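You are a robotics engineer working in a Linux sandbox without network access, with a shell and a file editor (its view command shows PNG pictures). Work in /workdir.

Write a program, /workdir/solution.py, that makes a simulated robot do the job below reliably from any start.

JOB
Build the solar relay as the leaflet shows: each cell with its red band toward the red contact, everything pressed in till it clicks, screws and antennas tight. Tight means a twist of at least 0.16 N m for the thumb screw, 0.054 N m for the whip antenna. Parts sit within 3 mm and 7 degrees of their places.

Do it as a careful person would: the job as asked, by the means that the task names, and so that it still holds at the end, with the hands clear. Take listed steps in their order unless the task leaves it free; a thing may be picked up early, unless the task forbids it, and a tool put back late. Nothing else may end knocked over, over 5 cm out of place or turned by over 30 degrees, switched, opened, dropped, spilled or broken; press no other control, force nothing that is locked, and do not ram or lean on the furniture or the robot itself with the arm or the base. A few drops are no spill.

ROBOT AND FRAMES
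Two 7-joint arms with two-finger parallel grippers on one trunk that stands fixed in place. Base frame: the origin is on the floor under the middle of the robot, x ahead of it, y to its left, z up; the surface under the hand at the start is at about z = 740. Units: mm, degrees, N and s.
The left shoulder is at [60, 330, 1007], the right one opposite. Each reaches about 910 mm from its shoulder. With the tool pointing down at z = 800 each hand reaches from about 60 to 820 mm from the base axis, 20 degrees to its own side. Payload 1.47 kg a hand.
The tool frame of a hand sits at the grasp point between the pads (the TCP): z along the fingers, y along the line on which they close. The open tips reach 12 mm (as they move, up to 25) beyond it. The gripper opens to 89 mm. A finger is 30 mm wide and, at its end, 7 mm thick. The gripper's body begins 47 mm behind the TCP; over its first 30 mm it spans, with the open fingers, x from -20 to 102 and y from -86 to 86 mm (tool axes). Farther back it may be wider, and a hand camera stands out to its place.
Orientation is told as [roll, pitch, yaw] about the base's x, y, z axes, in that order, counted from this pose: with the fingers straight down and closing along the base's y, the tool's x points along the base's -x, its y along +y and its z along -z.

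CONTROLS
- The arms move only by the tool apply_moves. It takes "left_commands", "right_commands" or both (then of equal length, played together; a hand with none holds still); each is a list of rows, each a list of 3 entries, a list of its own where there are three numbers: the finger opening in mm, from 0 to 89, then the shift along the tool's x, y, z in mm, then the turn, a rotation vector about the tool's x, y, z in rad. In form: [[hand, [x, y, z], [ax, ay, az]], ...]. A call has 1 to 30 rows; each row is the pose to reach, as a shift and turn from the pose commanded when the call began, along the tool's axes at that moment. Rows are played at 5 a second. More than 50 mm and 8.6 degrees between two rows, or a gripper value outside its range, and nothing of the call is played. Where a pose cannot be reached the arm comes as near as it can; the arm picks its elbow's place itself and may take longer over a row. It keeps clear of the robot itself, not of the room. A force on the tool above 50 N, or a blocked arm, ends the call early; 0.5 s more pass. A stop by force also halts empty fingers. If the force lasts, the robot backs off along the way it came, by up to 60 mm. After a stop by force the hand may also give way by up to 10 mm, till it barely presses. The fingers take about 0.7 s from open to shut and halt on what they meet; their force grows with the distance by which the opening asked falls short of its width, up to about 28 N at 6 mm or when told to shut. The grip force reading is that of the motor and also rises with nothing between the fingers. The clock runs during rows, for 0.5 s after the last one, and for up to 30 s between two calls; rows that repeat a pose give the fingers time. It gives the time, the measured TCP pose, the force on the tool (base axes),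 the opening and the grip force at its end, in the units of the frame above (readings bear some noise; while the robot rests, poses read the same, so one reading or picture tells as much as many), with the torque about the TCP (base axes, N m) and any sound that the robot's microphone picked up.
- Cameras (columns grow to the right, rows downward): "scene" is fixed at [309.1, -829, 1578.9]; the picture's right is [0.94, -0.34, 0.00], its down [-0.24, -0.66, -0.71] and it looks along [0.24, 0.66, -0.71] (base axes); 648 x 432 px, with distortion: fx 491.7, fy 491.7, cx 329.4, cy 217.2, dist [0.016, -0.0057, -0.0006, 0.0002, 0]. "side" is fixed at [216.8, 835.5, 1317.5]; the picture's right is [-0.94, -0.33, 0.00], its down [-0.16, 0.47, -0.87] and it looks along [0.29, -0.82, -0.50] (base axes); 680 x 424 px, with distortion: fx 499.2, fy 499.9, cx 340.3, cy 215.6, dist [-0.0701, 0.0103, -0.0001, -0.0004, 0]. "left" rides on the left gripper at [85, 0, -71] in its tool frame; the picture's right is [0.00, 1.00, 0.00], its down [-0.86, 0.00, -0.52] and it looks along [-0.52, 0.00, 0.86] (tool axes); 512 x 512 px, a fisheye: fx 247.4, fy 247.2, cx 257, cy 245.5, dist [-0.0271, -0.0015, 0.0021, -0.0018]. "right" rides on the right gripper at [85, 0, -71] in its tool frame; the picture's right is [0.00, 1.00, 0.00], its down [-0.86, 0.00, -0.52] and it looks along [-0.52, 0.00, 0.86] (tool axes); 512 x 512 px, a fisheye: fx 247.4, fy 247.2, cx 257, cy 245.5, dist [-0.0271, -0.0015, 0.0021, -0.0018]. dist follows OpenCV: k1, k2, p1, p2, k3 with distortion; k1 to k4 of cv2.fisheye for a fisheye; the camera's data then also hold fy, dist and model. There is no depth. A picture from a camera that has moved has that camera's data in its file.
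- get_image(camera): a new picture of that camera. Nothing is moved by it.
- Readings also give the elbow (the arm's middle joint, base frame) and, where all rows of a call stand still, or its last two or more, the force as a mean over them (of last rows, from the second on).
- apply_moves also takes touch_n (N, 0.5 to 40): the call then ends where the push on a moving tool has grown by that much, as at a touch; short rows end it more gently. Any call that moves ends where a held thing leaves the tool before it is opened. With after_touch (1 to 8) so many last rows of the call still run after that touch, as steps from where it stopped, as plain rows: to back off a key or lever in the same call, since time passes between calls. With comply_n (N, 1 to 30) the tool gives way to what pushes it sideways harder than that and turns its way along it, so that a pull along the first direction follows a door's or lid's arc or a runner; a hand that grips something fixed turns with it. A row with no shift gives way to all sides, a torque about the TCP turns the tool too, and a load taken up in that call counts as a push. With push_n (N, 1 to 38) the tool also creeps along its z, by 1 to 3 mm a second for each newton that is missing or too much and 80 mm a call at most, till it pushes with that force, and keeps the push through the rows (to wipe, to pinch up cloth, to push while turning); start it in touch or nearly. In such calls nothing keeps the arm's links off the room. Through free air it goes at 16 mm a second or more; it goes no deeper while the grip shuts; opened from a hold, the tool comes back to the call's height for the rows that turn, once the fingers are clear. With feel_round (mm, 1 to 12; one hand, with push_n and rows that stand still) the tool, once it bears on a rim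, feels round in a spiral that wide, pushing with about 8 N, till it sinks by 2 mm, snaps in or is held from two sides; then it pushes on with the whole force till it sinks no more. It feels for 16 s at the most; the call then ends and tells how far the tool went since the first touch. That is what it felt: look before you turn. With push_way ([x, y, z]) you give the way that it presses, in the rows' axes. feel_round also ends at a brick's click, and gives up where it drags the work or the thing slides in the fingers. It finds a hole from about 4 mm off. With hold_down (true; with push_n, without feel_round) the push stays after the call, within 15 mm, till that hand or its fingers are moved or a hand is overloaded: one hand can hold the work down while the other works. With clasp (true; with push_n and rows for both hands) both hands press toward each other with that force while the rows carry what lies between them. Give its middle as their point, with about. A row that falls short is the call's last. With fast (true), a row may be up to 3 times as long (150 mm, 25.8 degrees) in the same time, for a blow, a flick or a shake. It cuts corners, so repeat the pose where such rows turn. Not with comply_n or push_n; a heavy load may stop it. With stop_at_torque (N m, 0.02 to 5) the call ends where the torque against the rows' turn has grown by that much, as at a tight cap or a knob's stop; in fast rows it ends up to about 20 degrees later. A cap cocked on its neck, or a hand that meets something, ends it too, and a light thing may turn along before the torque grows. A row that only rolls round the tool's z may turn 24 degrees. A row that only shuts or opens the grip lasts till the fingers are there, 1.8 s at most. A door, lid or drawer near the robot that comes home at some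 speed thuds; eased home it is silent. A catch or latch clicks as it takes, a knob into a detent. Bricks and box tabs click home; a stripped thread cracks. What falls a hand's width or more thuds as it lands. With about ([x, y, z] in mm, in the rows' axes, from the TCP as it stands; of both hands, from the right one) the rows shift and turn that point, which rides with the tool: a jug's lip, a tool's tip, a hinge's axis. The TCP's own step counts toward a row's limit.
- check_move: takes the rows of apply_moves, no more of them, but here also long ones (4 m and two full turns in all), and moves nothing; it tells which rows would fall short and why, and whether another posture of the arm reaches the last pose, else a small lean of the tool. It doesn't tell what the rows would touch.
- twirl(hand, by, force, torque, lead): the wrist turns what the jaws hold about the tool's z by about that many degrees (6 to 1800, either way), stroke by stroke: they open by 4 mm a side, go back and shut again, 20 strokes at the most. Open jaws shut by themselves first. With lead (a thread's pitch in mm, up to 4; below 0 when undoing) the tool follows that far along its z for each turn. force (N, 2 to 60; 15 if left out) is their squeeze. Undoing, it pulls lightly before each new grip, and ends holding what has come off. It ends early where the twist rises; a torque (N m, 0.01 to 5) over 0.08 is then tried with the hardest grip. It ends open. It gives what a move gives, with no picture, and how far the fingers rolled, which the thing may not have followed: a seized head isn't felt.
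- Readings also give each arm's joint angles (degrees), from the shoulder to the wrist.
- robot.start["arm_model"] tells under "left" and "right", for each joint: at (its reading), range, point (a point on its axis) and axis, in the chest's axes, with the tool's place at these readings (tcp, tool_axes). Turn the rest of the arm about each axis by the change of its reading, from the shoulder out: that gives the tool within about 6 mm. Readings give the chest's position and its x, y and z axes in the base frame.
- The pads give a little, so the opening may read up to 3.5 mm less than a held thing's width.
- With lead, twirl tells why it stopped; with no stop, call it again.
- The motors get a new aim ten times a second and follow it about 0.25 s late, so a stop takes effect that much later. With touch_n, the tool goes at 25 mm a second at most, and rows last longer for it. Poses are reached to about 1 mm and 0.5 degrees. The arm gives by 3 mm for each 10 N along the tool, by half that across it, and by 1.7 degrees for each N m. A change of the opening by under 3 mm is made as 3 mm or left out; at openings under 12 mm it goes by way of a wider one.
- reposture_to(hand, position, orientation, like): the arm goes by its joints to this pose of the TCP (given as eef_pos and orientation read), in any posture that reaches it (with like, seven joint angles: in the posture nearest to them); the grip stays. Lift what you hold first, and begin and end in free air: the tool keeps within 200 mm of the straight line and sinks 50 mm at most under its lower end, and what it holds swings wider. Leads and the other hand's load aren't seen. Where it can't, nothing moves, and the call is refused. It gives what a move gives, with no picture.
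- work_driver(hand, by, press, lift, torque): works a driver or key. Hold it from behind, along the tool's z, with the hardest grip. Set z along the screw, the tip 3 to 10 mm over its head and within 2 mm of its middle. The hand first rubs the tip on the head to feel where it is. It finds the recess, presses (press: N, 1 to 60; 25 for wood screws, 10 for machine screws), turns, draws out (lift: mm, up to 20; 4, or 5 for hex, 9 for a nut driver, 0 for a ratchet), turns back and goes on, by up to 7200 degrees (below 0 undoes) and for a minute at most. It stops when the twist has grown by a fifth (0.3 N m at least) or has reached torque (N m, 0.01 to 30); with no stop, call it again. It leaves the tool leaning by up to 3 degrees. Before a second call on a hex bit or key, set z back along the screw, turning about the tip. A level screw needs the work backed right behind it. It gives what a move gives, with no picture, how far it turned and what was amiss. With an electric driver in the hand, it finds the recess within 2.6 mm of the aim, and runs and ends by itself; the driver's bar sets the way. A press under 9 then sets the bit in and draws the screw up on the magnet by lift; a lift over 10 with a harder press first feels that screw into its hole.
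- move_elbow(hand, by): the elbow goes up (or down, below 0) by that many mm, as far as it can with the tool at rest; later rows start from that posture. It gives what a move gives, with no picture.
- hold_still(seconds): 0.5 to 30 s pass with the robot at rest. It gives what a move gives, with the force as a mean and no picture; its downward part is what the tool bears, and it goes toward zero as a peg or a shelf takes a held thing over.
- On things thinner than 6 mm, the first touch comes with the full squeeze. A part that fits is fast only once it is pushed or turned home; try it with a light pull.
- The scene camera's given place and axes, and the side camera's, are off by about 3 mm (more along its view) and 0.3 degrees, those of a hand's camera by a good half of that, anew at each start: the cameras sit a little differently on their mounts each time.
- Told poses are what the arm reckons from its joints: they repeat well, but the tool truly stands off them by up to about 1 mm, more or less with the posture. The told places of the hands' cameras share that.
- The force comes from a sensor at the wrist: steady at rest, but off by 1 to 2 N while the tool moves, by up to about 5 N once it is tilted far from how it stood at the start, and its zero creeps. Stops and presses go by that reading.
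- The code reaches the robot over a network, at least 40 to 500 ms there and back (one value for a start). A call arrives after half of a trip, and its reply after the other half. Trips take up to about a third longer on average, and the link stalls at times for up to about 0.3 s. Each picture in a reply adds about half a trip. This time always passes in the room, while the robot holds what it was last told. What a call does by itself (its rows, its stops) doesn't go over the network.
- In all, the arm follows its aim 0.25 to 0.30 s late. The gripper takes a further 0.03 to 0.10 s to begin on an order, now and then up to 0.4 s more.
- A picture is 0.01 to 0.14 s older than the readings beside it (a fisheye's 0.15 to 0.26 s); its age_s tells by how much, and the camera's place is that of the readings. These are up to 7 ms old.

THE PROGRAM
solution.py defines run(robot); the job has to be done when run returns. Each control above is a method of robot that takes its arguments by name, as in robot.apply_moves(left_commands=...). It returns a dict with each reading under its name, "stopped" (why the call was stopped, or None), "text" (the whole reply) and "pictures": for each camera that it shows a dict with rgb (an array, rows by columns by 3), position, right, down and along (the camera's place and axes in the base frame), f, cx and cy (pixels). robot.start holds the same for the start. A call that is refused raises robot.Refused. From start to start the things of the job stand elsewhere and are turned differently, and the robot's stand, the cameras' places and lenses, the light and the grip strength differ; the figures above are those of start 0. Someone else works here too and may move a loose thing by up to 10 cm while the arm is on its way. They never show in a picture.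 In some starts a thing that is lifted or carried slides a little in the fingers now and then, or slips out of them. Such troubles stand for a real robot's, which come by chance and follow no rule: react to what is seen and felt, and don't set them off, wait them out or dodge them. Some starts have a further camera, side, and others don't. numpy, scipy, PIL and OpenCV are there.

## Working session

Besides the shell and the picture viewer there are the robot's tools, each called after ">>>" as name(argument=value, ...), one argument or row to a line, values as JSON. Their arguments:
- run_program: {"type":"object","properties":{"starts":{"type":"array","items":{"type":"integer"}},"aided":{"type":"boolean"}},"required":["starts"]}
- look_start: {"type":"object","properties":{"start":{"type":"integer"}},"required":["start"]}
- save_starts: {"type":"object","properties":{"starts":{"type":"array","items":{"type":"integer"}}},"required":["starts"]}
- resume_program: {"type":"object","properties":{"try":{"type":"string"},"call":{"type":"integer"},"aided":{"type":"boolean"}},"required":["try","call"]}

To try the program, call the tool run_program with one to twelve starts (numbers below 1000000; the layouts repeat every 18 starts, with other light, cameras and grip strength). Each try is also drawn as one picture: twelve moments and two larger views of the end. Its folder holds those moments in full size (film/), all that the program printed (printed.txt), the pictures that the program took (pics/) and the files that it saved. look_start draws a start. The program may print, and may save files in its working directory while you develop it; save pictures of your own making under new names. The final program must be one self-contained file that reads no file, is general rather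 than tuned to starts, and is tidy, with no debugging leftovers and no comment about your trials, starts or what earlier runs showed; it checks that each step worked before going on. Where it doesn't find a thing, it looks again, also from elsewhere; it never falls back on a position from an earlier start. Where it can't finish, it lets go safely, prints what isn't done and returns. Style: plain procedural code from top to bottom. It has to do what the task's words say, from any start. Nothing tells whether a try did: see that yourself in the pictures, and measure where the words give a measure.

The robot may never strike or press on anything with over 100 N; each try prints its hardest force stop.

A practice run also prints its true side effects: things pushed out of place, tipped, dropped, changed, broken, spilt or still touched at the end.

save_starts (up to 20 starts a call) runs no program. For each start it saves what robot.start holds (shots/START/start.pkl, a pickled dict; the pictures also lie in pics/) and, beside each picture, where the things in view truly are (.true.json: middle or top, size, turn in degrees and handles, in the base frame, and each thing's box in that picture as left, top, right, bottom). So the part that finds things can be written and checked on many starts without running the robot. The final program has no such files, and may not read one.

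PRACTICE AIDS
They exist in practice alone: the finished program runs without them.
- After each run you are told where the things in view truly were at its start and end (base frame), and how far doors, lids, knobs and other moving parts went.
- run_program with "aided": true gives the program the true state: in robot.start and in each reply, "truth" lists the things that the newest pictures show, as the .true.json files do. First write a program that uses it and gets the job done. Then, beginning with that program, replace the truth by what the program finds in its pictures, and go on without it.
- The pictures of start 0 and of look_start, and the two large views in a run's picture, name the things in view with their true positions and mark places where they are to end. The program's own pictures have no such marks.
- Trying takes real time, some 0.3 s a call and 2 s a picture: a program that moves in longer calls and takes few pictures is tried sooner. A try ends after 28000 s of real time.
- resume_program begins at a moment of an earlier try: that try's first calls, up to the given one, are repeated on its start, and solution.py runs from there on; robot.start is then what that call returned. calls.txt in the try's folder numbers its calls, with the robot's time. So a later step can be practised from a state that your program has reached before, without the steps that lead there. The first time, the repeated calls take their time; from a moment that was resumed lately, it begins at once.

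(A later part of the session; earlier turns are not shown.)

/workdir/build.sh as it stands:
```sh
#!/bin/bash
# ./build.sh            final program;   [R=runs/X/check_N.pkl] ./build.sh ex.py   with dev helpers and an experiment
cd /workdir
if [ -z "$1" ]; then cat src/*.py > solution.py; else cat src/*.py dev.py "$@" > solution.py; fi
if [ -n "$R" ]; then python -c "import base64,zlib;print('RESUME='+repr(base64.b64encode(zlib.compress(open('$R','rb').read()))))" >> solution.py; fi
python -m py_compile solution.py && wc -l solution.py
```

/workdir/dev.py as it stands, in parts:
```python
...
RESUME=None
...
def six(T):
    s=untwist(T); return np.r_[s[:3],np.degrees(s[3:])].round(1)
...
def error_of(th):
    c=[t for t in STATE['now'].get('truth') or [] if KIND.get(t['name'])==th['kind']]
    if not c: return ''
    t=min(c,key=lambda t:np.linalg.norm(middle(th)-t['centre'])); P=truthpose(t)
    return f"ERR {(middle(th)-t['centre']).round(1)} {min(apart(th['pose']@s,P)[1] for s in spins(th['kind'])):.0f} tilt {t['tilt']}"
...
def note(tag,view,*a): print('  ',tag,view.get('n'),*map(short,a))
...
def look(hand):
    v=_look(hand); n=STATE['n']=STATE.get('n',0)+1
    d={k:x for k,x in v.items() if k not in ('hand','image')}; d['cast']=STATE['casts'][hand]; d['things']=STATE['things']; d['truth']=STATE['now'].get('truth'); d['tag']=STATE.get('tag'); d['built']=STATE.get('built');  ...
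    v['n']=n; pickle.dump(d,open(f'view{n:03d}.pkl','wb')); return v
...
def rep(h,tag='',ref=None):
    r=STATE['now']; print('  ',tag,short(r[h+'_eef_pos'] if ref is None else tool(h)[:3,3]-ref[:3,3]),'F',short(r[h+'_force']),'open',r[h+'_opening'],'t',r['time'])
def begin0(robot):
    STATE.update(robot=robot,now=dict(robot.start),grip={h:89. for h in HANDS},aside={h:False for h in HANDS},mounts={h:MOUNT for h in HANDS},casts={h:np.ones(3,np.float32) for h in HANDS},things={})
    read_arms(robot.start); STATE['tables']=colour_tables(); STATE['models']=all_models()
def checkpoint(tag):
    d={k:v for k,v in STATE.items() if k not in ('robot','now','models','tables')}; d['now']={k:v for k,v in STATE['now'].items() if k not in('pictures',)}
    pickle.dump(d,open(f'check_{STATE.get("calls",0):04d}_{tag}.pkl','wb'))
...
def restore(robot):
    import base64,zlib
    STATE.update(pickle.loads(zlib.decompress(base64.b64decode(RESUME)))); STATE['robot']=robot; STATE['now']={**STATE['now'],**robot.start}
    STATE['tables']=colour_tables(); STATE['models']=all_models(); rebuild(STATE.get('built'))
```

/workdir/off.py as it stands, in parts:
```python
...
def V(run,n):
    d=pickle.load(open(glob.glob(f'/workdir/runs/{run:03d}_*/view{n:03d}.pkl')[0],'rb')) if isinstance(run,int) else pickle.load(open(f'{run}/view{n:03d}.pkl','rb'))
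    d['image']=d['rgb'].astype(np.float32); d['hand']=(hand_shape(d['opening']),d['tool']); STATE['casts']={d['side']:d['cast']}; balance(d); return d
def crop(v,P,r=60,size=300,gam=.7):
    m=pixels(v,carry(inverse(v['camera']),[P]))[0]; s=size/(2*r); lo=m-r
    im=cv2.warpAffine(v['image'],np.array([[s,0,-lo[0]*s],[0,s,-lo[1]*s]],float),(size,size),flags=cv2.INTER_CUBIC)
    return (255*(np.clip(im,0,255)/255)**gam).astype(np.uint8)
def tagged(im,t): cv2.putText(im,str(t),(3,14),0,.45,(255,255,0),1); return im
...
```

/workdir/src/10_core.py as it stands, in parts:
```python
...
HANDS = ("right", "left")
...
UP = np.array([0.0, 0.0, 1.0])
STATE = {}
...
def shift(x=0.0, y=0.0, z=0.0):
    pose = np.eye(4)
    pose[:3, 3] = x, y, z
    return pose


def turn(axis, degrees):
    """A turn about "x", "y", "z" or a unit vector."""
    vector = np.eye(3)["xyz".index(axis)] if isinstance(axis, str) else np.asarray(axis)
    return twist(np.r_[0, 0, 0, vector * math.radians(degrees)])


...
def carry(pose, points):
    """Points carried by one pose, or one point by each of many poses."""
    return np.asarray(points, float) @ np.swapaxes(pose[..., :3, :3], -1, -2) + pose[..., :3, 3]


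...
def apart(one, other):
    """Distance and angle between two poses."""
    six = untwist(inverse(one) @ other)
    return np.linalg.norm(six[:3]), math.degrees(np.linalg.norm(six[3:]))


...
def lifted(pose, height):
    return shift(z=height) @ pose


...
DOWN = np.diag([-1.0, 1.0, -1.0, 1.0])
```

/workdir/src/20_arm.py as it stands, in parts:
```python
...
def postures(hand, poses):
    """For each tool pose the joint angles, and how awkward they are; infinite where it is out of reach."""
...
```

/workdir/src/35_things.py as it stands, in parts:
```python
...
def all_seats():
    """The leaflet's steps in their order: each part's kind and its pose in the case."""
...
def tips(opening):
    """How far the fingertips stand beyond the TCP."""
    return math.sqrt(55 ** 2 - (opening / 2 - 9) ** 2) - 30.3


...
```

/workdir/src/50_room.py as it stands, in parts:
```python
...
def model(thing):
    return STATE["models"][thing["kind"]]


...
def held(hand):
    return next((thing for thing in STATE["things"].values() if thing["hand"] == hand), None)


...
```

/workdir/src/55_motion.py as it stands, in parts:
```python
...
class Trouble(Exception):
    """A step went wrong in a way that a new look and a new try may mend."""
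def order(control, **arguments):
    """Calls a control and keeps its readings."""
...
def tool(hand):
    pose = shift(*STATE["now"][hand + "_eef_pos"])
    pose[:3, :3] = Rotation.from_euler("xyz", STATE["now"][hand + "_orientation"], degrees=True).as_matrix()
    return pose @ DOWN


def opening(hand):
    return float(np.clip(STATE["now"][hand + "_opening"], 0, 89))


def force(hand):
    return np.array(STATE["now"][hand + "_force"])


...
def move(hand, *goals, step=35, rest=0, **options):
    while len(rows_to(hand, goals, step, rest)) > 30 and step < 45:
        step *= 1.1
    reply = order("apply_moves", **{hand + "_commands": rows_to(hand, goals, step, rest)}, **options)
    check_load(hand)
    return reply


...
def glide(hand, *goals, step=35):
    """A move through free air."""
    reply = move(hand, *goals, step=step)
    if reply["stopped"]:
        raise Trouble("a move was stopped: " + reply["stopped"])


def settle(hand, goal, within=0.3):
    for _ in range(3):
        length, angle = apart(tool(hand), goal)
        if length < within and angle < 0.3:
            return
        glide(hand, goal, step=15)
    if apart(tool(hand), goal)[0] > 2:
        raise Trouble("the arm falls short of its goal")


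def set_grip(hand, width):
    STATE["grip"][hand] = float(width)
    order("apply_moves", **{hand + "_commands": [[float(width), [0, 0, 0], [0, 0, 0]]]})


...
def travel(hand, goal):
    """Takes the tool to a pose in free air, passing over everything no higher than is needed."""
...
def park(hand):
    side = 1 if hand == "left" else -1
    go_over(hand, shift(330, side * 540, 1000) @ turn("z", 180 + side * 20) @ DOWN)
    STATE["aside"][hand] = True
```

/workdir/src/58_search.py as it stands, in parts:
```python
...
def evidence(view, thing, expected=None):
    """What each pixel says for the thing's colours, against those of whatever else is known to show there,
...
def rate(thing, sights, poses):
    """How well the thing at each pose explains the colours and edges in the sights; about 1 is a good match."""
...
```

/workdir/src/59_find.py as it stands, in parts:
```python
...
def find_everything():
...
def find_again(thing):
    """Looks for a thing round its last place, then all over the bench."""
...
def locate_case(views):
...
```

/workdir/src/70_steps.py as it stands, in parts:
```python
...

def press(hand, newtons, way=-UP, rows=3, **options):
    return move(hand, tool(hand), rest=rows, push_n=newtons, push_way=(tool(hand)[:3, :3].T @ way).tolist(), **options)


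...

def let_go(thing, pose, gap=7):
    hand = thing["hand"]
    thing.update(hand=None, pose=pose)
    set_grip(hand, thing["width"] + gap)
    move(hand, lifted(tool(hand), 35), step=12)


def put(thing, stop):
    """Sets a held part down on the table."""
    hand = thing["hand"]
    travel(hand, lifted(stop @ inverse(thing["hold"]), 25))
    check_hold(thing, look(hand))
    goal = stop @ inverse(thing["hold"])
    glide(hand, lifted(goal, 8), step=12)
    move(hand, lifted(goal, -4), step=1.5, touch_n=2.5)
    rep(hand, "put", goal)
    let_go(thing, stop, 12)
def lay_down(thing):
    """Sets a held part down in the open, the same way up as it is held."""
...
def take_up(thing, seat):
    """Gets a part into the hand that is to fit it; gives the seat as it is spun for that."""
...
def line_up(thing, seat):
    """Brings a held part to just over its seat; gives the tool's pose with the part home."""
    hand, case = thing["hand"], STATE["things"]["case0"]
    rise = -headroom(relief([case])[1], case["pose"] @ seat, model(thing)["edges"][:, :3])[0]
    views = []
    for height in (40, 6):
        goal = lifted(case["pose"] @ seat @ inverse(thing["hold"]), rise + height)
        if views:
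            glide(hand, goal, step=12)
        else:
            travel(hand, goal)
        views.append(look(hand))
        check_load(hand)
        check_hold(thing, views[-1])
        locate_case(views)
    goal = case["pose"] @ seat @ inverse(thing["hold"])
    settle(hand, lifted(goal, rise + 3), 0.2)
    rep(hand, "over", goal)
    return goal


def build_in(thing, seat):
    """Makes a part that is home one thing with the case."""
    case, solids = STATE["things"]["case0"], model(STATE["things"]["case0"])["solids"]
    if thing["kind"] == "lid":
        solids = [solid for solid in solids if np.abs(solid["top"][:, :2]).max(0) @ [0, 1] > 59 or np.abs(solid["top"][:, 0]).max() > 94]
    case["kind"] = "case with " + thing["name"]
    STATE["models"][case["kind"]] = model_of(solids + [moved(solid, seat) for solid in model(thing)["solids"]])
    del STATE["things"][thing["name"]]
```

```bash
cd /workdir; python - <<'E'
p='src/55_motion.py'; s=open(p).read()
a=s.index('def settle'); b=s.index('def set_grip')
s=s[:a]+'''def settle(hand, goal):
    for _ in range(3):
        length, angle = apart(tool(hand), goal)
        if length < 0.7 and angle < 0.4:
            return
        glide(hand, goal, step=15)
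    if apart(tool(hand), goal)[0] > 2.5:
        raise Trouble("the arm falls short of its goal")


'''+s[b:]
open(p,'w').write(s)
p='src/70_steps.py'; s=open(p).read()
s=s.replace('''def press(hand, newtons, way=-UP, rows=3, **options):
    return move(hand, tool(hand), rest=rows, push_n=newtons, push_way=(tool(hand)[:3, :3].T @ way).tolist(), **options)
''','''def press(hand, newtons, rows=4, **options):
    """Pushes down with a force and gives way sideways; tells whether something clicked."""
    options = options or dict(comply_n=1.5)
    reply = move(hand, tool(hand), rest=rows, push_n=newtons, push_way=(-tool(hand)[2, :3]).tolist(), **options)
    return any(sound in str(reply.get("heard")) for sound in ("snap", "click"))


def touch_down(hand, goal):
    move(hand, goal, step=2, touch_n=2)
''')
a=s.index('def let_go'); b=s.index('def put')
s=s[:a]+'''def let_go(thing, pose, gap=7):
    """Takes the load off the fingers, opens them and lifts them clear."""
    hand = thing["hand"]
    if np.linalg.norm(force(hand)) > 4:
        press(hand, 1)
    thing.update(hand=None, pose=pose)
    for _ in range(3):
        set_grip(hand, thing["width"] + gap)
        if opening(hand) > thing["width"] + 2.5:
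            break
        move(hand, lifted(tool(hand), 1.5))
    rise = carry(pose, model(thing)["corners"])[:, 2].max() - carry(tool(hand), [0, 0, tips(opening(hand))])[2]
    move(hand, lifted(tool(hand), max(rise, 0) + 22), step=12)


'''+s[b:]
s=s.replace('settle(hand, lifted(goal, rise + 3), 0.2)','settle(hand, lifted(goal, rise + 3))')
a=s.index('def build_in')
s=s[:a]+s[a:]
open(p,'w').write(s)
open('src/80_job.py','w').write('''

# ---------------------------------------------------------------- the job

TWISTS = dict(screw=0.21, antenna=0.075)


def height(hand, goal):
    return tool(hand)[2, 3] - goal[2, 3]


def seen_height(thing, seat, view):
    """How far over its seat a part shows in a picture, and how well it shows there."""
    home, heights = STATE["things"]["case0"]["pose"] @ seat, np.arange(-3, 16, 0.5)
    scores = rate(thing, [evidence(view, thing, home)], np.array([lifted(home, rise) for rise in heights]))
    note("seen", view, heights[scores.argmax()], scores.max(), error_of(dict(thing, pose=home)))
    return heights[scores.argmax()], scores.max()


def press_top(thing, seat, hand):
    """Presses on a part with the shut fingers."""
    home = STATE["things"]["case0"]["pose"] @ seat
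    top = np.r_[carry(home, model(thing)["middle"])[:2], carry(home, model(thing)["corners"])[:, 2].max()]
    set_grip(hand, 0)
    goal = shift(*top - carry(tool(hand), [0, 0, tips(0)])) @ tool(hand)
    settle(hand, lifted(goal, 14))
    touch_down(hand, lifted(goal, -2))
    rep(hand, "top touch", goal)
    clicked = press(hand, 38, rows=6)
    rep(hand, "top 38", goal)
    if not clicked:
        clicked = "snap" in str(move(hand, lifted(tool(hand), -2.5), step=1, rest=2).get("heard"))
        rep(hand, "top more", goal)
    press(hand, 1)
    glide(hand, lifted(goal, 30), step=12)
    return clicked


def push_in(thing, seat, goal):
    hand, case, clicked = thing["hand"], STATE["things"]["case0"], False
    touch_down(hand, lifted(goal, -3))
    rep(hand, "touch", goal)
    for newtons in (12, 24, 36)[:1 if thing["kind"] == "capsule" else 3]:
        clicked = press(hand, newtons)
        rep(hand, f"{newtons} N", goal)
        if clicked or height(hand, goal) < -2:
            break
    let_go(thing, case["pose"] @ seat)
    view = look(hand)
    locate_case([view])
    seen_height(thing, seat, view)
    if not clicked and thing["kind"] != "capsule":
        press_top(thing, seat, hand)
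        view = look(hand)
        locate_case([view])
        seen_height(thing, seat, view)


def screw_in(thing, seat, goal):
    hand, case, kind = thing["hand"], STATE["things"]["case0"], thing["kind"]
    touch_down(hand, goal)
    rep(hand, "touch", goal)
    press(hand, 5, rows=8)
    rep(hand, "5 N", goal)
    if height(hand, goal) > 20:
        press(hand, 8, feel_round=4)
        rep(hand, "felt", goal)
        press(hand, 4, rows=8)
        rep(hand, "4 N", goal)
    pose = lifted(case["pose"] @ seat, height(hand, goal))
    print("   hold", six(thing["hold"] @ DOWN))
    if kind == "screw":
        let_go(thing, pose)
        view = look(hand)
        locate_case([view])
        pose = lifted(case["pose"] @ seat, seen_height(thing, seat, view)[0])
        grips = np.array([pose @ turn("z", yaw) @ shift(z=43) @ DOWN @ shift(z=-tips(23)) for yaw in range(0, 360, 15)])
        joints, costs = postures(hand, grips)
        grip = grips[np.argmin(costs + np.abs(joints[:, 6]) / 100)]
        set_grip(hand, 33)
        travel(hand, lifted(grip, 22))
        settle(hand, grip)
        set_grip(hand, 0)
        rep(hand, "regrip", grip)
    thing.update(hand=None, pose=pose)
    for _ in range(3):
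        reply = order("twirl", hand=hand, by=1800, force=15, torque=TWISTS[kind], lead=2)
        rep(hand, "twirled", goal)
        print("     ", error_of(dict(thing, pose=case["pose"] @ seat)), reply[hand + "_torque"], reply["stopped"])
        if reply["stopped"] or "stop" in reply["text"].replace("stops so far", ""):
            break
    STATE["grip"][hand] = opening(hand)
    glide(hand, lifted(tool(hand), 50), step=12)
    view = look(hand)
    locate_case([view])
    seen_height(thing, seat, view)


def recover():
    """Takes the hands up out of the work, and has them set down what they hold."""
    for hand in HANDS:
        if not STATE["aside"][hand]:
            move(hand, lifted(tool(hand), 30), step=10)
    if STATE["things"]["case0"]["pose"] is None:
        find_again(STATE["things"]["case0"])
    for hand in HANDS:
        thing = held(hand)
        if thing is not None:
            lay_down(thing)
            thing.update(last=thing["pose"], pose=None)


def fit_part(kind, seat):
    for attempt in range(6):
        try:
            if attempt:
                recover()
            thing = next(thing for thing in STATE["things"].values() if thing["kind"] == kind)
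            turned = take_up(thing, seat)
            goal = line_up(thing, turned)
            STATE.update(goal=goal, turned=turned); checkpoint(thing["name"] + "_over")
            (screw_in if kind in TWISTS else push_in)(thing, turned, goal)
            return build_in(thing, seat)
        except Trouble as trouble:
            print("TROUBLE", trouble)
    raise Trouble(f"the {kind} could not be fitted")
''')
E
cat > ex.py <<'E'
def run(robot):
    if RESUME: restore(robot)
    else: begin0(robot); find_everything()
    seats=all_seats()
    for number in range(STATE.get('number',0),18):
        STATE['number']=number; checkpoint(f'step{number}')
        try: fit_part(*seats[number])
        except Trouble as e: print('FAILED',e)
    STATE['number']=18; checkpoint('end')
    for h in HANDS: park(h)
    print('\n'*1500)
E
./build.sh ex.py
```

```text
2006 solution.py
```

>>> run_program(
  starts=[9,5],
  aided=true,
)

```text
start 9: the program crashed; ended at 894 s after 516 calls; force stops 0; side effects: relay lid is still touched; picture: runs/015_start9/film.png
truly, at the start (base frame, mm): relay case middle [504.0, -182.0, 758.0], turned 179.0 degrees; drying capsule middle [650.0, -61.0, 755.0], turned 59.0 degrees; drying capsule middle [706.0, -198.0, 755.0], turned 18.0 degrees; relay lid middle [408.0, -407.0, 765.0], turned -74.0 degrees; radio module middle [689.0, 184.0, 749.0], turned 56.0 degrees; position module middle [780.0, 151.0, 749.0], turned 106.0 degrees; charger module middle [756.0, 86.0, 750.0], turned 26.0 degrees; sensor module middle [605.0, 290.0, 750.0], turned -95.0 degrees; lithium cell middle [703.0, -40.0, 749.0], turned -150.0 degrees; lithium cell middle [575.0, 220.0, 753.0], turned -169.0 degrees; fuse middle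 [436.0, -79.0, 743.0], turned -81.0 degrees; cell keeper middle [545.0, -51.0, 746.0], turned -174.0 degrees; cell keeper middle [446.0, 263.0, 746.0], turned 62.0 degrees; thumb screw middle [730.0, -272.0, 751.0], turned 20.0 degrees; thumb screw middle [724.0, -577.0, 751.0], turned -103.0 degrees; vent cap middle [643.0, -284.0, 749.0], turned 86.0 degrees
truly, at the end (base frame, mm): relay case middle [488.0, -174.0, 758.0], turned 179.0 degrees; drying capsule middle [497.0, -219.0, 759.0], turned 56.0 degrees; drying capsule middle [499.0, -130.0, 759.0], turned -165.0 degrees; relay lid middle [327.0, -539.0, 961.0], turned 160.0 degrees; radio module middle [465.0, -200.0, 758.0], turned 179.0 degrees; position module middle [421.0, -199.0, 758.0], turned 179.0 degrees; charger module middle [466.0, -148.0, 758.0], turned 179.0 degrees; sensor module middle [422.0, -147.0, 758.0], turned 179.0 degrees; lithium cell middle [518.0, -175.0, 757.0], turned 179.0 degrees; lithium cell middle [556.0, -175.0, 757.0], turned 178.0 degrees; fuse middle [538.0, -127.0, 762.0], turned 179.0 degrees; cell keeper middle [537.0, -153.0, 773.0], turned 179.0 degrees; cell keeper middle [536.0, -197.0, 773.0], turned -1.0 degrees; thumb screw middle [730.0, -272.0, 751.0], turned 20.0 degrees; thumb screw middle [724.0, -577.0, 751.0], turned -103.0 degrees; vent cap middle [643.0, -284.0, 749.0], turned 86.0 degrees
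 case 78 [2.1 1.1 0.3 0.1 0 0.1] 0.87 0.48
   seen 78 0.00 1.20 ERR [-0.4 -0.3  0.6] 0 tilt 0
lid0 right cost 0.2 lean 0 w 18  t 590.7 call 344
   found 79 [0 0.1 0.3 0.2 -0.5 0] ERR [-0.7  0.1  0.6] 1 tilt 0
   down [0.3 0.4 0.1] F [0.8 -0.4 0.2] open 29.7 t 613.4
   shut [0.2 0.4 0.1] F [0.9 -0.5 -0.1] open 20.0 t 614.4
     >> apply_moves stopped in row 1 (right hand): the held thing left the tool
TROUBLE the lid0 slipped out of the fingers
lid0 right cost 0.5 lean 0 w 18  t 657.3 call 382
   found 93 [-0.4 -0.2 0.1 0.2 -0.3 0] ERR [-0.1 -0.8  0.5] 0 tilt 0
   down [-0.3 0.3 0.2] F [0.8 0 -0.5] open 29.9 t 681.5
   shut [-0.8 0.3 -0.2] F [0.2 0.5 -0.1] open 20.0 t 682.6
   hold 95 [0 -0.1 5.4 0 0 0] 0.89 0.90 0.58 ERR [-0.4 -0.5 -1.5] 0 tilt 0
   case 95 [0.5 -0.2 0 0 0 -0.1] -0.67 0.37
TROUBLE the case with keeper1 is not where it was
TROUBLE the case with keeper1 is nowhere to be seen
lid0 right cost 0.3 lean 0 w 18  t 802.2 call 460
   found 122 [0.3 -0.1 0.4 0.3 0.2 -0.1] ERR [ 0.3 -0.2  0.7] 0 tilt 0
   down [0.2 -0.3 0] F [0.9 -0.3 0] open 29.7 t 819.2
   shut [0.2 -0.4 0.1] F [0 -0.2 1.4] open 20.0 t 820.3
     >> reposture_to stopped (right hand): the held thing left the tool
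TROUBLE the lid0 slipped out of the fingers
lid0 right cost 0.3 lean 0 w 18  t 827.8 call 476
   found 126 [0.4 0.5 0.3 0.8 -0.1 0.2] ERR [-0.   0.3  0.8] 1 tilt 0
   down [0.3 0 -0.1] F [0.7 -0.6 -0.1] open 29.9 t 845.6
   shut [0.3 0.1 -0.2] F [0.2 -0.9 1.7] open 20.0 t 846.6
   hold 128 [0 0.1 1.8 0 0 0] 0.89 0.89 0.52 ERR [ 0.3 -0.6 -0.9] 1 tilt 1
   case 128 [1.1 0.2 0 0 0 0.1] -0.66 0.36
TROUBLE the case with keeper1 is not where it was
TROUBLE the case with keeper1 is nowhere to be seen
FAILED the lid could not be fitted
Traceback (most recent call last):
  File "solution.py", line 2002, in run
    try: fit_part(*seats[number])
         ~~~~~~~~^^^^^^^^^^^^^^^^
  File "solution.py", line 1931, in fit_part
    turned = take_up(thing, seat)
  File "solution.py", line 1768, in take_up
    plan = plan_carry(thing, STATE["things"]["case0"]["pose"] @ seat)
                             ~~~~~~~~~~~~~~~~~~~~~~~~~~~~~~~~~^~~~~~
ValueError: matmul: Input operand 0 does not have enough dimensions (has 0, gufunc core with signature (n?,k),(k,m?)->(n?,m?) requires 1)

start 5: the program crashed; ended at 1112 s after 625 calls; force stops 0; side effects: relay lid is still touched; picture: runs/015_start5/film.png
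truly, at the start (base frame, mm): relay case middle [567.0, -179.0, 758.0], turned -85.0 degrees; drying capsule middle [461.0, -111.0, 755.0], turned -14.0 degrees; drying capsule middle [716.0, 276.0, 755.0], turned 146.0 degrees; relay lid middle [579.0, -484.0, 765.0], turned -109.0 degrees; radio module middle [742.0, -111.0, 749.0], turned -104.0 degrees; position module middle [438.0, -217.0, 749.0], turned -15.0 degrees; charger module middle [721.0, -23.0, 750.0], turned 8.0 degrees; sensor module middle [482.0, 233.0, 750.0], turned 168.0 degrees; lithium cell middle [435.0, 82.0, 749.0], turned 11.0 degrees; lithium cell middle [661.0, 294.0, 749.0], turned -19.0 degrees; fuse middle [408.0, -109.0, 743.0], turned 54.0 degrees; cell keeper middle [412.0, -28.0, 746.0], turned -15.0 degrees; cell keeper middle [691.0, 171.0, 746.0], turned -69.0 degrees; thumb screw middle [679.0, -133.0, 751.0], turned 175.0 degrees; thumb screw middle [876.0, -494.0, 751.0], turned 34.0 degrees; vent cap middle [743.0, -193.0, 749.0], turned 117.0 degrees
truly, at the end (base frame, mm): relay case middle [549.0, -181.0, 758.0], turned -86.0 degrees; drying capsule middle [505.0, -172.0, 759.0], turned -71.0 degrees; drying capsule middle [592.0, -167.0, 759.0], turned -135.0 degrees; relay lid middle [326.0, -540.0, 954.0], turned 160.0 degrees; radio module middle [577.0, -201.0, 758.0], turned -86.0 degrees; position module middle [579.0, -245.0, 758.0], turned -86.0 degrees; charger module middle [525.0, -204.0, 758.0], turned -86.0 degrees; sensor module middle [527.0, -248.0, 758.0], turned -86.0 degrees; lithium cell middle [547.0, -151.0, 757.0], turned -86.0 degrees; lithium cell middle [545.0, -113.0, 757.0], turned 94.0 degrees; fuse middle [327.0, -158.0, 743.0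], turned 113.0 degrees; cell keeper middle [524.0, -133.0, 773.0], turned 94.0 degrees; cell keeper middle [568.0, -130.0, 773.0], turned -87.0 degrees; thumb screw middle [679.0, -133.0, 751.0], turned 175.0 degrees; thumb screw middle [876.0, -494.0, 751.0], turned 34.0 degrees; vent cap middle [743.0, -193.0, 749.0], turned 117.0 degrees
5 ERR [-0.3 -0.4 -0.5] 0 tilt 0
   case 103 [-0.1 0.3 0.1 -0.3 0.1 0.2] 0.78 0.50
   hold 104 [0 0 -0.8 0 0 0] 0.44 0.45 0.63 ERR [-0.2 -1.2  1.3] 0 tilt 0
   case 104 [0 0.1 0.4 0 0.2 -0.1] 0.76 0.43
   over [0 -0.2 11.8] F [0.4 -0.2 0.4] open 12.8 t 787.9
   touch [0.4 0.5 1.7] F [0.1 -0.3 0.8] open 12.8 t 790.1
   12 N [0.2 0.2 1.5] F [1.0 -1.0 9.2] open 12.8 t 791.9
     >> apply_moves heard: snap
   24 N [-0.2 0.4 0.2] F [0.4 -1.1 19.5] open 12.8 t 793.8
   case 105 [-1.7 -1.6 0.2 -0.1 -0.1 0] 0.92 0.46
   seen 105 0.50 1.19 ERR [-0.7 -0.5  0.7] 1 tilt 0
lid0 right cost 0.6 lean 0 w 18  t 798.1 call 461
   found 106 [-1.4 -0.9 0.1 -0.2 -0.3 -0.2] ERR [ 0.1 -0.4  0.7] 1 tilt 0
   down [-0.4 -0.5 0.1] F [0.3 0.2 -0.3] open 30.0 t 824.5
   shut [-0.4 -0.4 0.4] F [-0.3 -0.5 0.5] open 20.0 t 825.7
   hold 108 [0 0 0.9 0 0 0] 0.75 0.76 0.57 ERR [ 0.7 -0.1 -0. ] 1 tilt 1
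   case 108 [-0.5 1.9 0 0 0 0.1] -0.60 0.26
TROUBLE the case with keeper1 is not where it was
TROUBLE the case with keeper1 is nowhere to be seen
     >> reposture_to heard: thud stopped (right hand): the held thing left the tool
the lid0 slipped out of the fingers
lid0 right cost 0.3 lean 0 w 18  t 941.7 call 533
   found 134 [-0.1 -0.7 0.1 0 0.1 -0.2] ERR [-0.6  0.1  0.6] 0 tilt 0
   down [-0.8 0.1 -0.2] F [0 0.5 -0.2] open 30.0 t 959.5
   shut [0 -0.2 0.1] F [-0.2 0.4 0.6] open 20.0 t 960.7
   hold 136 [0 0 0.3 0 0 0] 0.77 0.79 0.52 ERR [-0.2 -0.  -0.1] 0 tilt 0
   case 136 [1.0 -1.2 0 0 0 -0.4] -0.57 0.32
TROUBLE the case with keeper1 is not where it was
TROUBLE the case with keeper1 is nowhere to be seen
TROUBLE the case with keeper1 is nowhere to be seen
TROUBLE the case with keeper1 is nowhere to be seen
FAILED the lid could not be fitted
Traceback (most recent call last):
  File "solution.py", line 2002, in run
    try: fit_part(*seats[number])
         ~~~~~~~~^^^^^^^^^^^^^^^^
  File "solution.py", line 1931, in fit_part
    turned = take_up(thing, seat)
  File "solution.py", line 1768, in take_up
    plan = plan_carry(thing, STATE["things"]["case0"]["pose"] @ seat)
                             ~~~~~~~~~~~~~~~~~~~~~~~~~~~~~~~~~^~~~~~
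ValueError: matmul: Input operand 0 does not have enough dimensions (has 0, gufunc core with signature (n?,k),(k,m?)->(n?,m?) requires 1)
```

```bash
cd /workdir; grep -v "^   down\|^   shut\|^   over\|^   case\|^$" runs/015_start9/printed.txt | cut -c1-130 | head -130
```

```text
radio0 left cost 0.2 lean 0 w 16  t 40.2 call 26
   found 13 [-0.3 -0.3 0 0 0 -1.1] ERR [0.2 0.6 0.3] 0 tilt 0
   hold 15 [0 0 -0.9 0 0 0] 0.67 0.71 0.44 ERR [ 0.3  0.9 -0.5] 0 tilt 0
   hold 16 [0 0 0 0 0 0] 0.61 0.64 0.44 ERR [1.5 0.6 1.5] 1 tilt 0
   touch [-0.1 0 8.2] F [-0.6 0.2 0.2] open 16.1 t 98.6
   12 N [-0.3 0.4 6.7] F [-0.9 1.4 10.4] open 16.1 t 100.3
   24 N [-0.5 0.6 4.6] F [-1.9 1.9 21.2] open 16.1 t 101.9
     >> apply_moves heard: snap
   36 N [-0.3 0.4 0.3] F [-3.3 3.9 34.4] open 16.1 t 103.6
   seen 17 0.00 1.42 ERR [ 0.2  0.9 -0.4] 0 tilt 1
position0 left cost 3.1 lean 10 w 17  t 108.1 call 52
   found 18 [-0.6 0.9 0 -0.1 0.1 -0.7] ERR [-0.4  1.8  0.3] 1 tilt 0
   hold 20 [-0.7 0 0.1 0 -0.6 0] 0.46 0.59 0.41 ERR [ 0.5  0.6 -0.3] 1 tilt 0
   hold 21 [0 0 0.1 0 0 0] 0.43 0.53 0.46 ERR [ 0.9  0.4 -0.2] 1 tilt 1
   touch [-0.6 0.6 7.6] F [-0.7 0.6 0.1] open 16.8 t 144.5
   12 N [-0.6 0.8 5.9] F [-1.9 2.0 10.6] open 16.8 t 146.2
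   24 N [-0.9 1.0 4.0] F [-0.4 -0.1 19.9] open 16.8 t 147.8
     >> apply_moves heard: snap
   36 N [-0.7 0.8 -1.8] F [-1.3 1.6 33.0] open 16.8 t 149.5
   seen 22 -1.00 0.82 ERR [0.5 0.7 0.1] 1 tilt 0
charger0 left cost 2.7 lean 10 w 16  t 154.1 call 81
   found 23 [-0.4 0.1 0 0.3 0.2 0.3] ERR [ 0.1  0.5 -0.2] 0 tilt 0
   hold 25 [-1.2 0 0.2 0 -0.6 0] 0.94 1.08 0.64 ERR [ 0.6 -0.6  0.6] 1 tilt 1
   hold 26 [-0.2 0 0.9 0 0 0] 1.03 1.06 0.51 ERR [ 0.3 -0.1 -1.3] 1 tilt 1
   touch [-0.3 -0.5 5.5] F [-0.8 0.5 1.0] open 16.1 t 187.3
   12 N [-0.6 -0.5 3.6] F [-2.2 1.2 11.1] open 16.1 t 188.9
   24 N [-0.8 -0.5 1.8] F [-2.6 2.2 22.0] open 16.1 t 190.6
     >> apply_moves heard: snap
   36 N [-0.4 -0.2 -3.1] F [-1.9 2.7 34.5] open 16.1 t 192.3
   seen 27 0.00 1.20 ERR [0.8 0.4 0.4] 0 tilt 0
sensor0 left cost 0.5 lean 0 w 14  t 196.8 call 108
   found 28 [-0.3 0 0 -0.1 0 -0.5] ERR [-0.6  0.8 -0.2] 1 tilt 0
   hold 30 [0 0 0.2 0 0 0] 0.84 0.85 0.42 ERR [ 0.7  0.9 -0.3] 0 tilt 0
   hold 31 [0 0 -0.2 0 0 0] 0.32 0.38 0.30 ERR [0.3 0.4 0.2] 0 tilt 0
   touch [0 -0.1 7.9] F [0 0 -0.3] open 14.0 t 230.8
   12 N [0.1 0.4 5.5] F [-0.6 1.4 10.3] open 14.0 t 232.5
   24 N [-0.2 0.2 3.2] F [-2.1 2.9 22.3] open 14.0 t 234.2
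     >> apply_moves heard: snap
   36 N [-0.3 0.3 -0.5] F [-0.7 1.8 34.2] open 14.0 t 235.8
   seen 32 -1.00 1.41 ERR [0.2 0.5 0.6] 1 tilt 0
fuse0 left cost 9.8 lean 10 w 19 PASS t 240.2 call 136
   found 33 [0 1.1 0 0 0.1 0.1] ERR [1.  0.7 0. ] 1 tilt 90
   hold 35 [-1.8 0 1.8 0 0 0] 1.17 1.20 0.44 ERR [-0.5  1.  -2.1] 35 tilt 35
   pass 36 [-0.9 -2.1 2.9 0.3 -0.3 0.1] 0.76 0.43
   hold 38 [0 0 -0.1 0 0 0] 0.78 0.82 0.24 ERR [-0.1  0.3  0.8] 0 tilt 1
   hold 39 [0 0 0.1 0 0 0] 0.94 0.97 0.44 ERR [-0.3  0.   0.9] 0 tilt 1
   touch [0.2 0.3 8.5] F [0.2 -0.2 -0.6] open 18.9 t 293.9
   12 N [0.2 0 5.9] F [-2.6 -1.4 11.1] open 18.9 t 295.6
     >> apply_moves heard: snap
   24 N [-0.2 0.5 1.6] F [-3.1 -1.7 22.3] open 18.9 t 297.2
   seen 40 1.50 1.17 ERR [-0.8 -0.1 -1.1] 0 tilt 3
cell0 left cost 2.0 lean 8 w 18  t 301.3 call 176
   found 41 [-0.7 -0.1 -0.3 -0.8 6.2 -0.7] ERR [-0.4 -0.2  0.3] 9 tilt 7
   hold 43 [0 0 0.7 0 0 0] 0.92 0.95 0.40 ERR [ 0.9  0.3 -0.6] 1 tilt 4
   hold 44 [0 0 -0.1 0 0 0] 0.91 0.93 0.46 ERR [0.5 0.1 0.1] 1 tilt 5
   touch [0.1 0 13.5] F [-0.3 -0.6 0.3] open 18.4 t 335.9
   12 N [-0.3 -0.1 3.2] F [-1.3 0.7 5.8] open 18.4 t 337.6
     >> apply_moves heard: snap
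   24 N [-0.5 0.3 -0.4] F [-1.5 0.8 19.7] open 18.4 t 339.2
   seen 45 -0.50 1.39 ERR [ 0.6  0.9 -0.1] 0 tilt 6
cell1 right cost 1.7 lean 0 w 18  t 343.2 call 203
   found 46 [0.2 -1.0 0.2 2.1 -4.6 0.9] ERR [ 0.3 -1.   0.4] 5 tilt 0
   hold 48 [0 0 -1.0 0 0 0] 0.76 0.86 0.39 ERR [ 0.3 -1.3  1.1] 1 tilt 4
   hold 49 [0 0 -0.1 0 0 0] 0.74 0.80 0.43 ERR [-0.8 -1.8  1.8] 0 tilt 3
   touch [0 -0.7 8.8] F [1.0 -0.7 -0.3] open 18.4 t 385.1
     >> apply_moves heard: snap
   12 N [0.2 -0.8 2.0] F [-0.6 -1.1 5.4] open 18.4 t 386.8
   seen 50 0.00 1.26 ERR [-0.5 -0.1 -0. ] 1 tilt 4
capsule0 right cost 0.7 lean 0 w 16  t 391.2 call 230
   found 51 [-0.5 0.4 0 -0.2 0.3 -3.8] ERR [0.1 0.2 0. ] 2 tilt 0
   hold 53 [0 0 -0.4 0 0 0] 1.06 1.08 0.46 ERR [-0.3 -1.8  0.7] 2 tilt 0
   hold 54 [0 0 -0.1 0 0 0] 0.65 0.69 0.41 ERR [-0.2 -0.2  0.5] 2 tilt 1
   touch [0 0.3 0.5] F [0 0 0.2] open 16.1 t 429.4
   12 N [1.3 0.8 0.4] F [-0.3 -0.4 9.6] open 16.1 t 431.1
   seen 55 0.50 1.02 ERR [-0.4 -0.  -0.3] 2 tilt 0
capsule1 right cost 1.1 lean 0 w 16  t 435.0 call 254
   found 56 [0.4 -1.2 0 0.2 0.2 -1.2] ERR [-1.1 -0.7  0. ] 1 tilt 0
   hold 58 [0 0 0.7 0 0 0] 0.71 0.74 0.54 ERR [ 0.  -0.6 -0.4] 0 tilt 1
   hold 59 [0 0 0 0 0 0] 0.62 0.65 0.55 ERR [ 0.5 -1.2 -0.9] 0 tilt 1
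   touch [0.5 0.7 -0.2] F [0.9 -0.2 0.2] open 16.1 t 473.5
   12 N [0.4 0.7 -0.3] F [0 -1.0 9.5] open 16.1 t 475.2
   seen 60 -1.50 1.13 ERR [ 0.6 -1.3  0.2] 1 tilt 0
keeper0 right cost 0.4 lean 0 w 13  t 479.2 call 278
   found 61 [-1.0 -0.9 0.1 -83.3 -159.2 0.4] ERR [ 0.4 -1.   0.2] 180 tilt 0
keeper0 right cost 78.8 lean 0 w 13 STOP t 494.3 call 283
   found 63 [-0.3 0 -0.1 -159.2 83.4 0.1] ERR [ 0.1 -1.   0.1] 0 tilt 0
keeper0 right cost 0.4 lean 0 w 13  t 502.7 call 288
   found 65 [0 -0.2 0 -159.5 83.5 0.1] ERR [ 0.1 -1.1  0.1] 180 tilt 0
keeper0 right cost 78.7 lean 0 w 13 STOP t 509.4 call 293
   found 67 [0.1 0.7 0 83.5 159.4 0.3] ERR [ 0.3 -0.4  0.1] 0 tilt 0
keeper0 right cost 0.4 lean 0 w 13  t 517.9 call 298
   found 69 [0.2 -0.3 0 -0.1 0.1 0] ERR [ 0.4 -0.7  0.1] 0 tilt 0
   hold 71 [0 0 -0.4 0 0 0] 0.83 0.87 0.60 ERR [-0.3  0.1  0.9] 0 tilt 0
   hold 72 [0 0 0 0 0 0] 0.84 0.85 0.62 ERR [-0.  -0.4  0.2] 0 tilt 1
   touch [0.6 -0.6 1.3] F [0.5 -0.1 0.3] open 12.9 t 546.3
   12 N [0.6 -0.6 1.0] F [-1.0 -0.8 11.3] open 12.9 t 548.0
     >> apply_moves heard: snap
   24 N [0 -0.1 -0.1] F [-1.6 -1.1 22.2] open 12.9 t 549.6
   seen 73 0.50 1.57 ERR [ 0.1 -0.3  0.2] 0 tilt 0
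keeper1 right cost 0.4 lean 0 w 13  t 553.6 call 321
   found 74 [0 -0.5 0 -0.1 0.2 -0.3] ERR [-0.6 -0.6  0.1] 0 tilt 0
   hold 76 [0 0 0.1 0 0 0] 0.71 0.75 0.58 ERR [-0.4 -0.1  0.6] 0 tilt 0
   hold 77 [0 0 -1.1 0 0 0] 0.76 0.79 0.67 ERR [-0.3 -0.5  0.3] 1 tilt 0
   touch [0.5 0.3 1.6] F [0.2 -0.4 0.6] open 13.1 t 583.4
   12 N [0.7 0.3 1.4] F [0.5 -1.1 9.0] open 13.1 t 585.1
     >> apply_moves heard: snap
   24 N [0.2 -0.3 0.2] F [-0.2 -1.0 20.9] open 13.1 t 586.7
   seen 78 0.00 1.20 ERR [-0.4 -0.3  0.6] 0 tilt 0
lid0 right cost 0.2 lean 0 w 18  t 590.7 call 344
   found 79 [0 0.1 0.3 0.2 -0.5 0] ERR [-0.7  0.1  0.6] 1 tilt 0
     >> apply_moves stopped in row 1 (right hand): the held thing left the tool
TROUBLE the lid0 slipped out of the fingers
lid0 right cost 0.5 lean 0 w 18  t 657.3 call 382
   found 93 [-0.4 -0.2 0.1 0.2 -0.3 0] ERR [-0.1 -0.8  0.5] 0 tilt 0
   hold 95 [0 -0.1 5.4 0 0 0] 0.89 0.90 0.58 ERR [-0.4 -0.5 -1.5] 0 tilt 0
TROUBLE the case with keeper1 is not where it was
TROUBLE the case with keeper1 is nowhere to be seen
lid0 right cost 0.3 lean 0 w 18  t 802.2 call 460
   found 122 [0.3 -0.1 0.4 0.3 0.2 -0.1] ERR [ 0.3 -0.2  0.7] 0 tilt 0
     >> reposture_to stopped (right hand): the held thing left the tool
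TROUBLE the lid0 slipped out of the fingers
lid0 right cost 0.3 lean 0 w 18  t 827.8 call 476
   found 126 [0.4 0.5 0.3 0.8 -0.1 0.2] ERR [-0.   0.3  0.8] 1 tilt 0
   hold 128 [0 0.1 1.8 0 0 0] 0.89 0.89 0.52 ERR [ 0.3 -0.6 -0.9] 1 tilt 1
TROUBLE the case with keeper1 is not where it was
TROUBLE the case with keeper1 is nowhere to be seen
FAILED the lid could not be fitted
Traceback (most recent call last):
```

```bash
cd /workdir; grep -v "^   down\|^   shut\|^   over\|^   case\|^$" runs/015_start5/printed.txt | cut -c1-130 | sed -n 1,140p | grep -v "^   hold .* \[0 0 -\?0[. ]" | head -112
```

```text
radio0 right cost 2.1 lean 0 w 16  t 41.5 call 26
TROUBLE the radio is not where it was
radio0 right cost 1.1 lean 0 w 17  t 89.2 call 37
   found 17 [0.5 0 0 0 -0.1 -0.5] ERR [ 0.5 -0.4  0.3] 1 tilt 0
   touch [0.7 -0.2 7.2] F [0.5 0.2 -0.2] open 17.2 t 116.7
   12 N [0.4 -0.1 5.4] F [-1.1 0.2 9.8] open 17.2 t 118.5
   24 N [0 -0.4 3.1] F [-0.1 -0.1 19.9] open 17.2 t 120.3
     >> apply_moves heard: snap
   36 N [0.1 -0.2 -0.2] F [0.8 0.5 31.5] open 17.2 t 122.1
   seen 21 1.00 1.36 ERR [-0.5 -0.9 -0.4] 1 tilt 0
position0 right cost 0.5 lean 0 w 17  t 126.5 call 62
   found 22 [0.1 -1.2 0 0 0 -1.6] ERR [ 0.1 -0.1  0.3] 0 tilt 0
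   hold 25 [0 0 1.2 0 0 0] 0.32 0.37 0.31 ERR [ 0.2  0.1 -0.3] 0 tilt 0
   touch [0 0 7.4] F [0.4 -0.3 -0.1] open 16.8 t 156.0
   12 N [-0.2 0 5.5] F [-0.1 -0.9 9.7] open 16.8 t 157.8
     >> apply_moves heard: snap
   24 N [-0.3 -0.1 -0.3] F [-1.7 -0.6 19.6] open 16.8 t 159.6
   seen 26 -0.50 1.07 ERR [-0.4  0.2  0. ] 0 tilt 0
charger0 right cost 3.0 lean 10 w 16  t 164.0 call 86
   found 27 [-0.6 2.5 0 0.1 0.1 0.6] ERR [-0.3  0.1 -0.2] 0 tilt 0
   touch [0.3 -0.7 8.5] F [-0.3 0.2 0.1] open 16.0 t 196.7
   12 N [-0.2 -0.6 6.3] F [0.8 0.1 8.1] open 16.0 t 198.5
   24 N [-0.3 -0.3 3.8] F [-1.9 0.3 21.0] open 16.0 t 200.3
     >> apply_moves heard: snap
   36 N [0 0 -0.4] F [-4.0 -0.7 35.9] open 16.0 t 202.1
   seen 31 -0.50 1.34 ERR [-0.2 -0.6  0.3] 0 tilt 0
sensor0 right cost 0.8 lean 0 w 18  t 206.5 call 112
   found 32 [-1.0 1.1 0 -0.1 0.1 -0.1] ERR [-0.2  0.6 -0.2] 0 tilt 0
   touch [-0.3 -0.1 7.5] F [0.3 0.2 -0.4] open 18.0 t 242.1
   12 N [-0.7 0.1 4.0] F [-1.8 -0.5 10.2] open 18.0 t 243.9
     >> apply_moves heard: snap
   24 N [-0.4 0.2 -0.2] F [-4.9 -1.0 23.9] open 18.0 t 245.7
   seen 36 -0.50 1.48 ERR [-0.4 -0.1  0.5] 1 tilt 0
fuse0 right cost 8.9 lean 14 w 19 PASS t 250.1 call 139
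   found 37 [-0.4 -0.7 -1.0 -0.4 -4.3 0.2] ERR [-0.5 -0.2  0. ] 0 tilt 90
TROUBLE reposture_to was refused: it found no way there; nothing moved
fuse0 right cost 9.1 lean 0 w 19 PASS t 286.2 call 159
   found 41 [-0.3 0.3 0 0 0 0.7] ERR [-0.   0.4  0. ] 0 tilt 90
TROUBLE reposture_to was refused: it found no way there; nothing moved
fuse0 right cost 9.1 lean 0 w 19 PASS t 317.5 call 179
   found 45 [-1.2 0.4 0 0 0 -0.3] ERR [-0.2  0.1  0. ] 1 tilt 90
TROUBLE reposture_to was refused: it found no way there; nothing moved
fuse0 right cost 9.1 lean 0 w 19 PASS t 349.1 call 200
   found 49 [-0.5 0.3 0 0 0 0.8] ERR [-0.4 -0.4  0. ] 1 tilt 90
TROUBLE reposture_to was refused: it found no way there; nothing moved
fuse0 right cost 9.1 lean 0 w 19 PASS t 381.9 call 222
   found 53 [-0.4 -0.3 0 0 0 0.7] ERR [ 0.  -0.4  0. ] 0 tilt 90
TROUBLE reposture_to was refused: it found no way there; nothing moved
fuse0 right cost 9.1 lean 0 w 19 PASS t 414.4 call 244
   found 57 [-0.3 -0.1 0 0 0 0.8] ERR [-0.3 -0.4  0. ] 0 tilt 90
TROUBLE reposture_to was refused: it found no way there; nothing moved
FAILED the fuse could not be fitted
cell0 left cost 1.7 lean 0 w 18  t 433.3 call 257
   found 59 [-1.3 0.8 -0.1 0.1 -0.1 -0.4] ERR [ 0.1 -1.7  0.1] 1 tilt 0
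     >> reposture_to stopped (left hand): the held thing left the tool
TROUBLE the cell0 slipped out of the fingers
cell0 right cost 4.6 lean 15 w 18  t 471.4 call 279
   found 63 [-0.2 -0.4 0 0.1 0.1 0.3] ERR [ 0.2 -1.4  0.1] 180 tilt 163
   touch [0.4 -0.3 7.7] F [-0.2 0.3 -0.3] open 18.0 t 500.8
     >> apply_moves heard: snap
   12 N [0.1 0 1.7] F [2.0 1.3 4.3] open 18.0 t 502.6
   seen 67 0.00 1.48 ERR [-0.2 -0.1  0.1] 179 tilt 172
cell1 right cost 1.4 lean 0 w 18  t 507.0 call 302
   found 68 [-0.8 2.1 0.1 0.2 0 -0.5] ERR [-0.7  0.4  0.2] 1 tilt 0
   hold 70 [-1.0 0 -0.1 0 -0.2 0] 0.78 0.91 0.40 ERR [-0.8  0.   0.1] 1 tilt 4
   hold 71 [0.1 0 -0.1 0 0 0] 0.65 0.78 0.40 ERR [-0.1 -0.5 -0.2] 1 tilt 4
   touch [0.1 0 7.8] F [0.9 0.1 -1.8] open 18.4 t 540.3
     >> apply_moves heard: snap
   12 N [0 0.2 0.8] F [-2.8 -1.2 9.3] open 18.4 t 542.1
   seen 72 0.00 1.43 ERR [-0.4 -0.   0.3] 0 tilt 4
capsule0 left cost 2.9 lean 10 w 16  t 546.5 call 325
   found 73 [-0.7 1.2 0 -0.2 0.1 6.8] ERR [-0.5 -1.7  0. ] 6 tilt 0
   hold 75 [0.1 0 -0.6 0 0 0] 0.51 0.53 0.52 ERR [-0.9 -1.6 -0.1] 5 tilt 1
   touch [0.1 -0.1 0.8] F [0 -0.1 0.7] open 15.6 t 590.5
   12 N [0.2 -0.4 0.7] F [0.1 0.1 9.5] open 15.6 t 592.3
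   seen 77 1.00 1.07 ERR [ 0.5 -1.3  0.7] 3 tilt 0
capsule1 left cost 1.0 lean 0 w 16  t 596.7 call 351
   found 78 [-0.6 -0.4 0 0.4 0.3 4.1] ERR [-0.7 -1.3  0. ] 0 tilt 0
   touch [-0.2 -0.3 -0.8] F [0.2 -0.7 0.8] open 15.6 t 634.9
   12 N [-0.3 -0.2 -0.8] F [-1.0 1.1 10.5] open 15.6 t 636.6
   seen 82 -0.50 0.96 ERR [ 0.2 -0.4  0.3] 1 tilt 0
keeper0 left cost 0.4 lean 0 w 13  t 641.0 call 375
   found 83 [-0.6 2.0 0.1 168.6 62.8 -0.1] ERR [ 0.4 -0.4  0.1] 180 tilt 0
keeper0 left cost 78.7 lean 0 w 13 STOP t 654.1 call 380
   found 85 [0 -1.1 -0.1 -168.5 -63.2 0.1] ERR [ 0.4 -1.5  0.1] 1 tilt 0
keeper0 left cost 0.4 lean 0 w 13  t 663.0 call 385
   found 87 [0 0.1 0 -168.4 -63.2 0] ERR [ 0.4 -1.3  0.1] 180 tilt 0
keeper0 left cost 78.7 lean 0 w 13 STOP t 670.2 call 390
   found 89 [0 -0.5 0 -0.1 0 -0.1] ERR [ 0.4 -1.8  0.1] 180 tilt 0
   hold 91 [0 0 -1.5 0 0 0] 0.91 0.93 0.45 ERR [-0.3 -1.1  2. ] 180 tilt 0
   put [0.5 -0.6 7.7] F [0 -0.3 0.8] open 12.8 t 696.7
keeper0 left cost 78.7 lean 0 w 13 STOP t 699.3 call 407
   found 92 [-1.1 -0.6 0 180 0.3 0] ERR [-2.1 -0.6 -5.9] 0 tilt 0
keeper0 left cost 0.4 lean 0 w 13  t 706.5 call 412
   found 94 [1.5 0.5 5.4 0.1 -0.1 -0.3] ERR [-0.6 -0.2 -0.6] 0 tilt 0
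   hold 97 [0 0 -1.6 0 0 0] 0.43 0.45 0.51 ERR [-0.4 -2.   0.6] 0 tilt 0
   touch [-0.5 -0.1 1.1] F [0.3 -0.4 1.4] open 12.8 t 740.1
   12 N [0.2 -0.6 0.7] F [-1.9 0.9 12.0] open 12.8 t 741.9
     >> apply_moves heard: snap
   24 N [0.1 0 0] F [-1.7 1.0 21.1] open 12.8 t 743.7
   seen 98 1.00 1.56 ERR [-0.6 -0.6 -0.3] 0 tilt 0
keeper1 left cost 1.8 lean 15 w 13  t 748.1 call 434
   found 99 [-0.4 0 -5.5 14.0 -4.9 -0.3] ERR [-0.5 -1.   0.1] 1 tilt 0
keeper1 left cost 1.4 lean 0 w 13  t 762.8 call 439
   found 101 [0.1 0.4 0 0.2 -0.2 0] ERR [-0.3 -0.6  0.1] 1 tilt 0
   touch [0.4 0.5 1.7] F [0.1 -0.3 0.8] open 12.8 t 790.1
   12 N [0.2 0.2 1.5] F [1.0 -1.0 9.2] open 12.8 t 791.9
     >> apply_moves heard: snap
   24 N [-0.2 0.4 0.2] F [0.4 -1.1 19.5] open 12.8 t 793.8
   seen 105 0.50 1.19 ERR [-0.7 -0.5  0.7] 1 tilt 0
lid0 right cost 0.6 lean 0 w 18  t 798.1 call 461
   found 106 [-1.4 -0.9 0.1 -0.2 -0.3 -0.2] ERR [ 0.1 -0.4  0.7] 1 tilt 0
```

```bash
cd /workdir; ls runs/015_start9/*.pkl | grep check | xargs -n1 basename | tr '\n' ' '; cat > t9.py <<'E'
from off import *
ims=[]
for n in (80,94,95,128):
    v=V('runs/015_start9',n); th=v['things']['lid0']; P=th['pose'] if not th['hand'] else v['tool']@th['hold']
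    ims.append(tagged(crop(v,carry(P,[0,0,40]),55,330),n)); print(n,v['now']['right_force'],v['now']['right_gripper_force'],v['now']['right_opening'],v['now']['right_torque'])
cv2.imwrite('v/a.png',np.hstack(ims)[...,::-1])
E
export OMP_NUM_THREADS=1 OPENBLAS_NUM_THREADS=1; python t9.py | cut -c1-200
```

```text
check_0026_step0.pkl check_0044_radio0_over.pkl check_0052_step1.pkl check_0073_position0_over.pkl check_0081_step2.pkl check_0100_charger0_over.pkl check_0108_step3.pkl check_0128_sensor0_over.pkl check_0136_step4.pkl check_0169_fuse0_over.pkl check_0176_step5.pkl check_0196_cell0_over.pkl check_0203_step6.pkl check_0224_cell1_over.pkl check_0230_step7.pkl check_0248_capsule0_over.pkl check_0254_step8.pkl check_0272_capsule1_over.pkl check_0278_step9.pkl check_0314_keeper0_over.pkl check_0321_step10.pkl check_0337_keeper1_over.pkl check_0344_step11.pkl check_0516_step12.pkl 80 [0.9, -0.4, -0.4] 0.0 29.7 [0.06, 0.14, 0.01]
94 [0.4, -0.7, -0.4] 0.1 29.9 [0.1, 0.07, 0.01]
95 [1.1, -0.4, -1.6] 27.8 20.0 [0.07, 0.17, 0.02]
128 [0.4, -0.4, -1.8] 28.1 20.0 [0.04, 0.07, 0.0]
```

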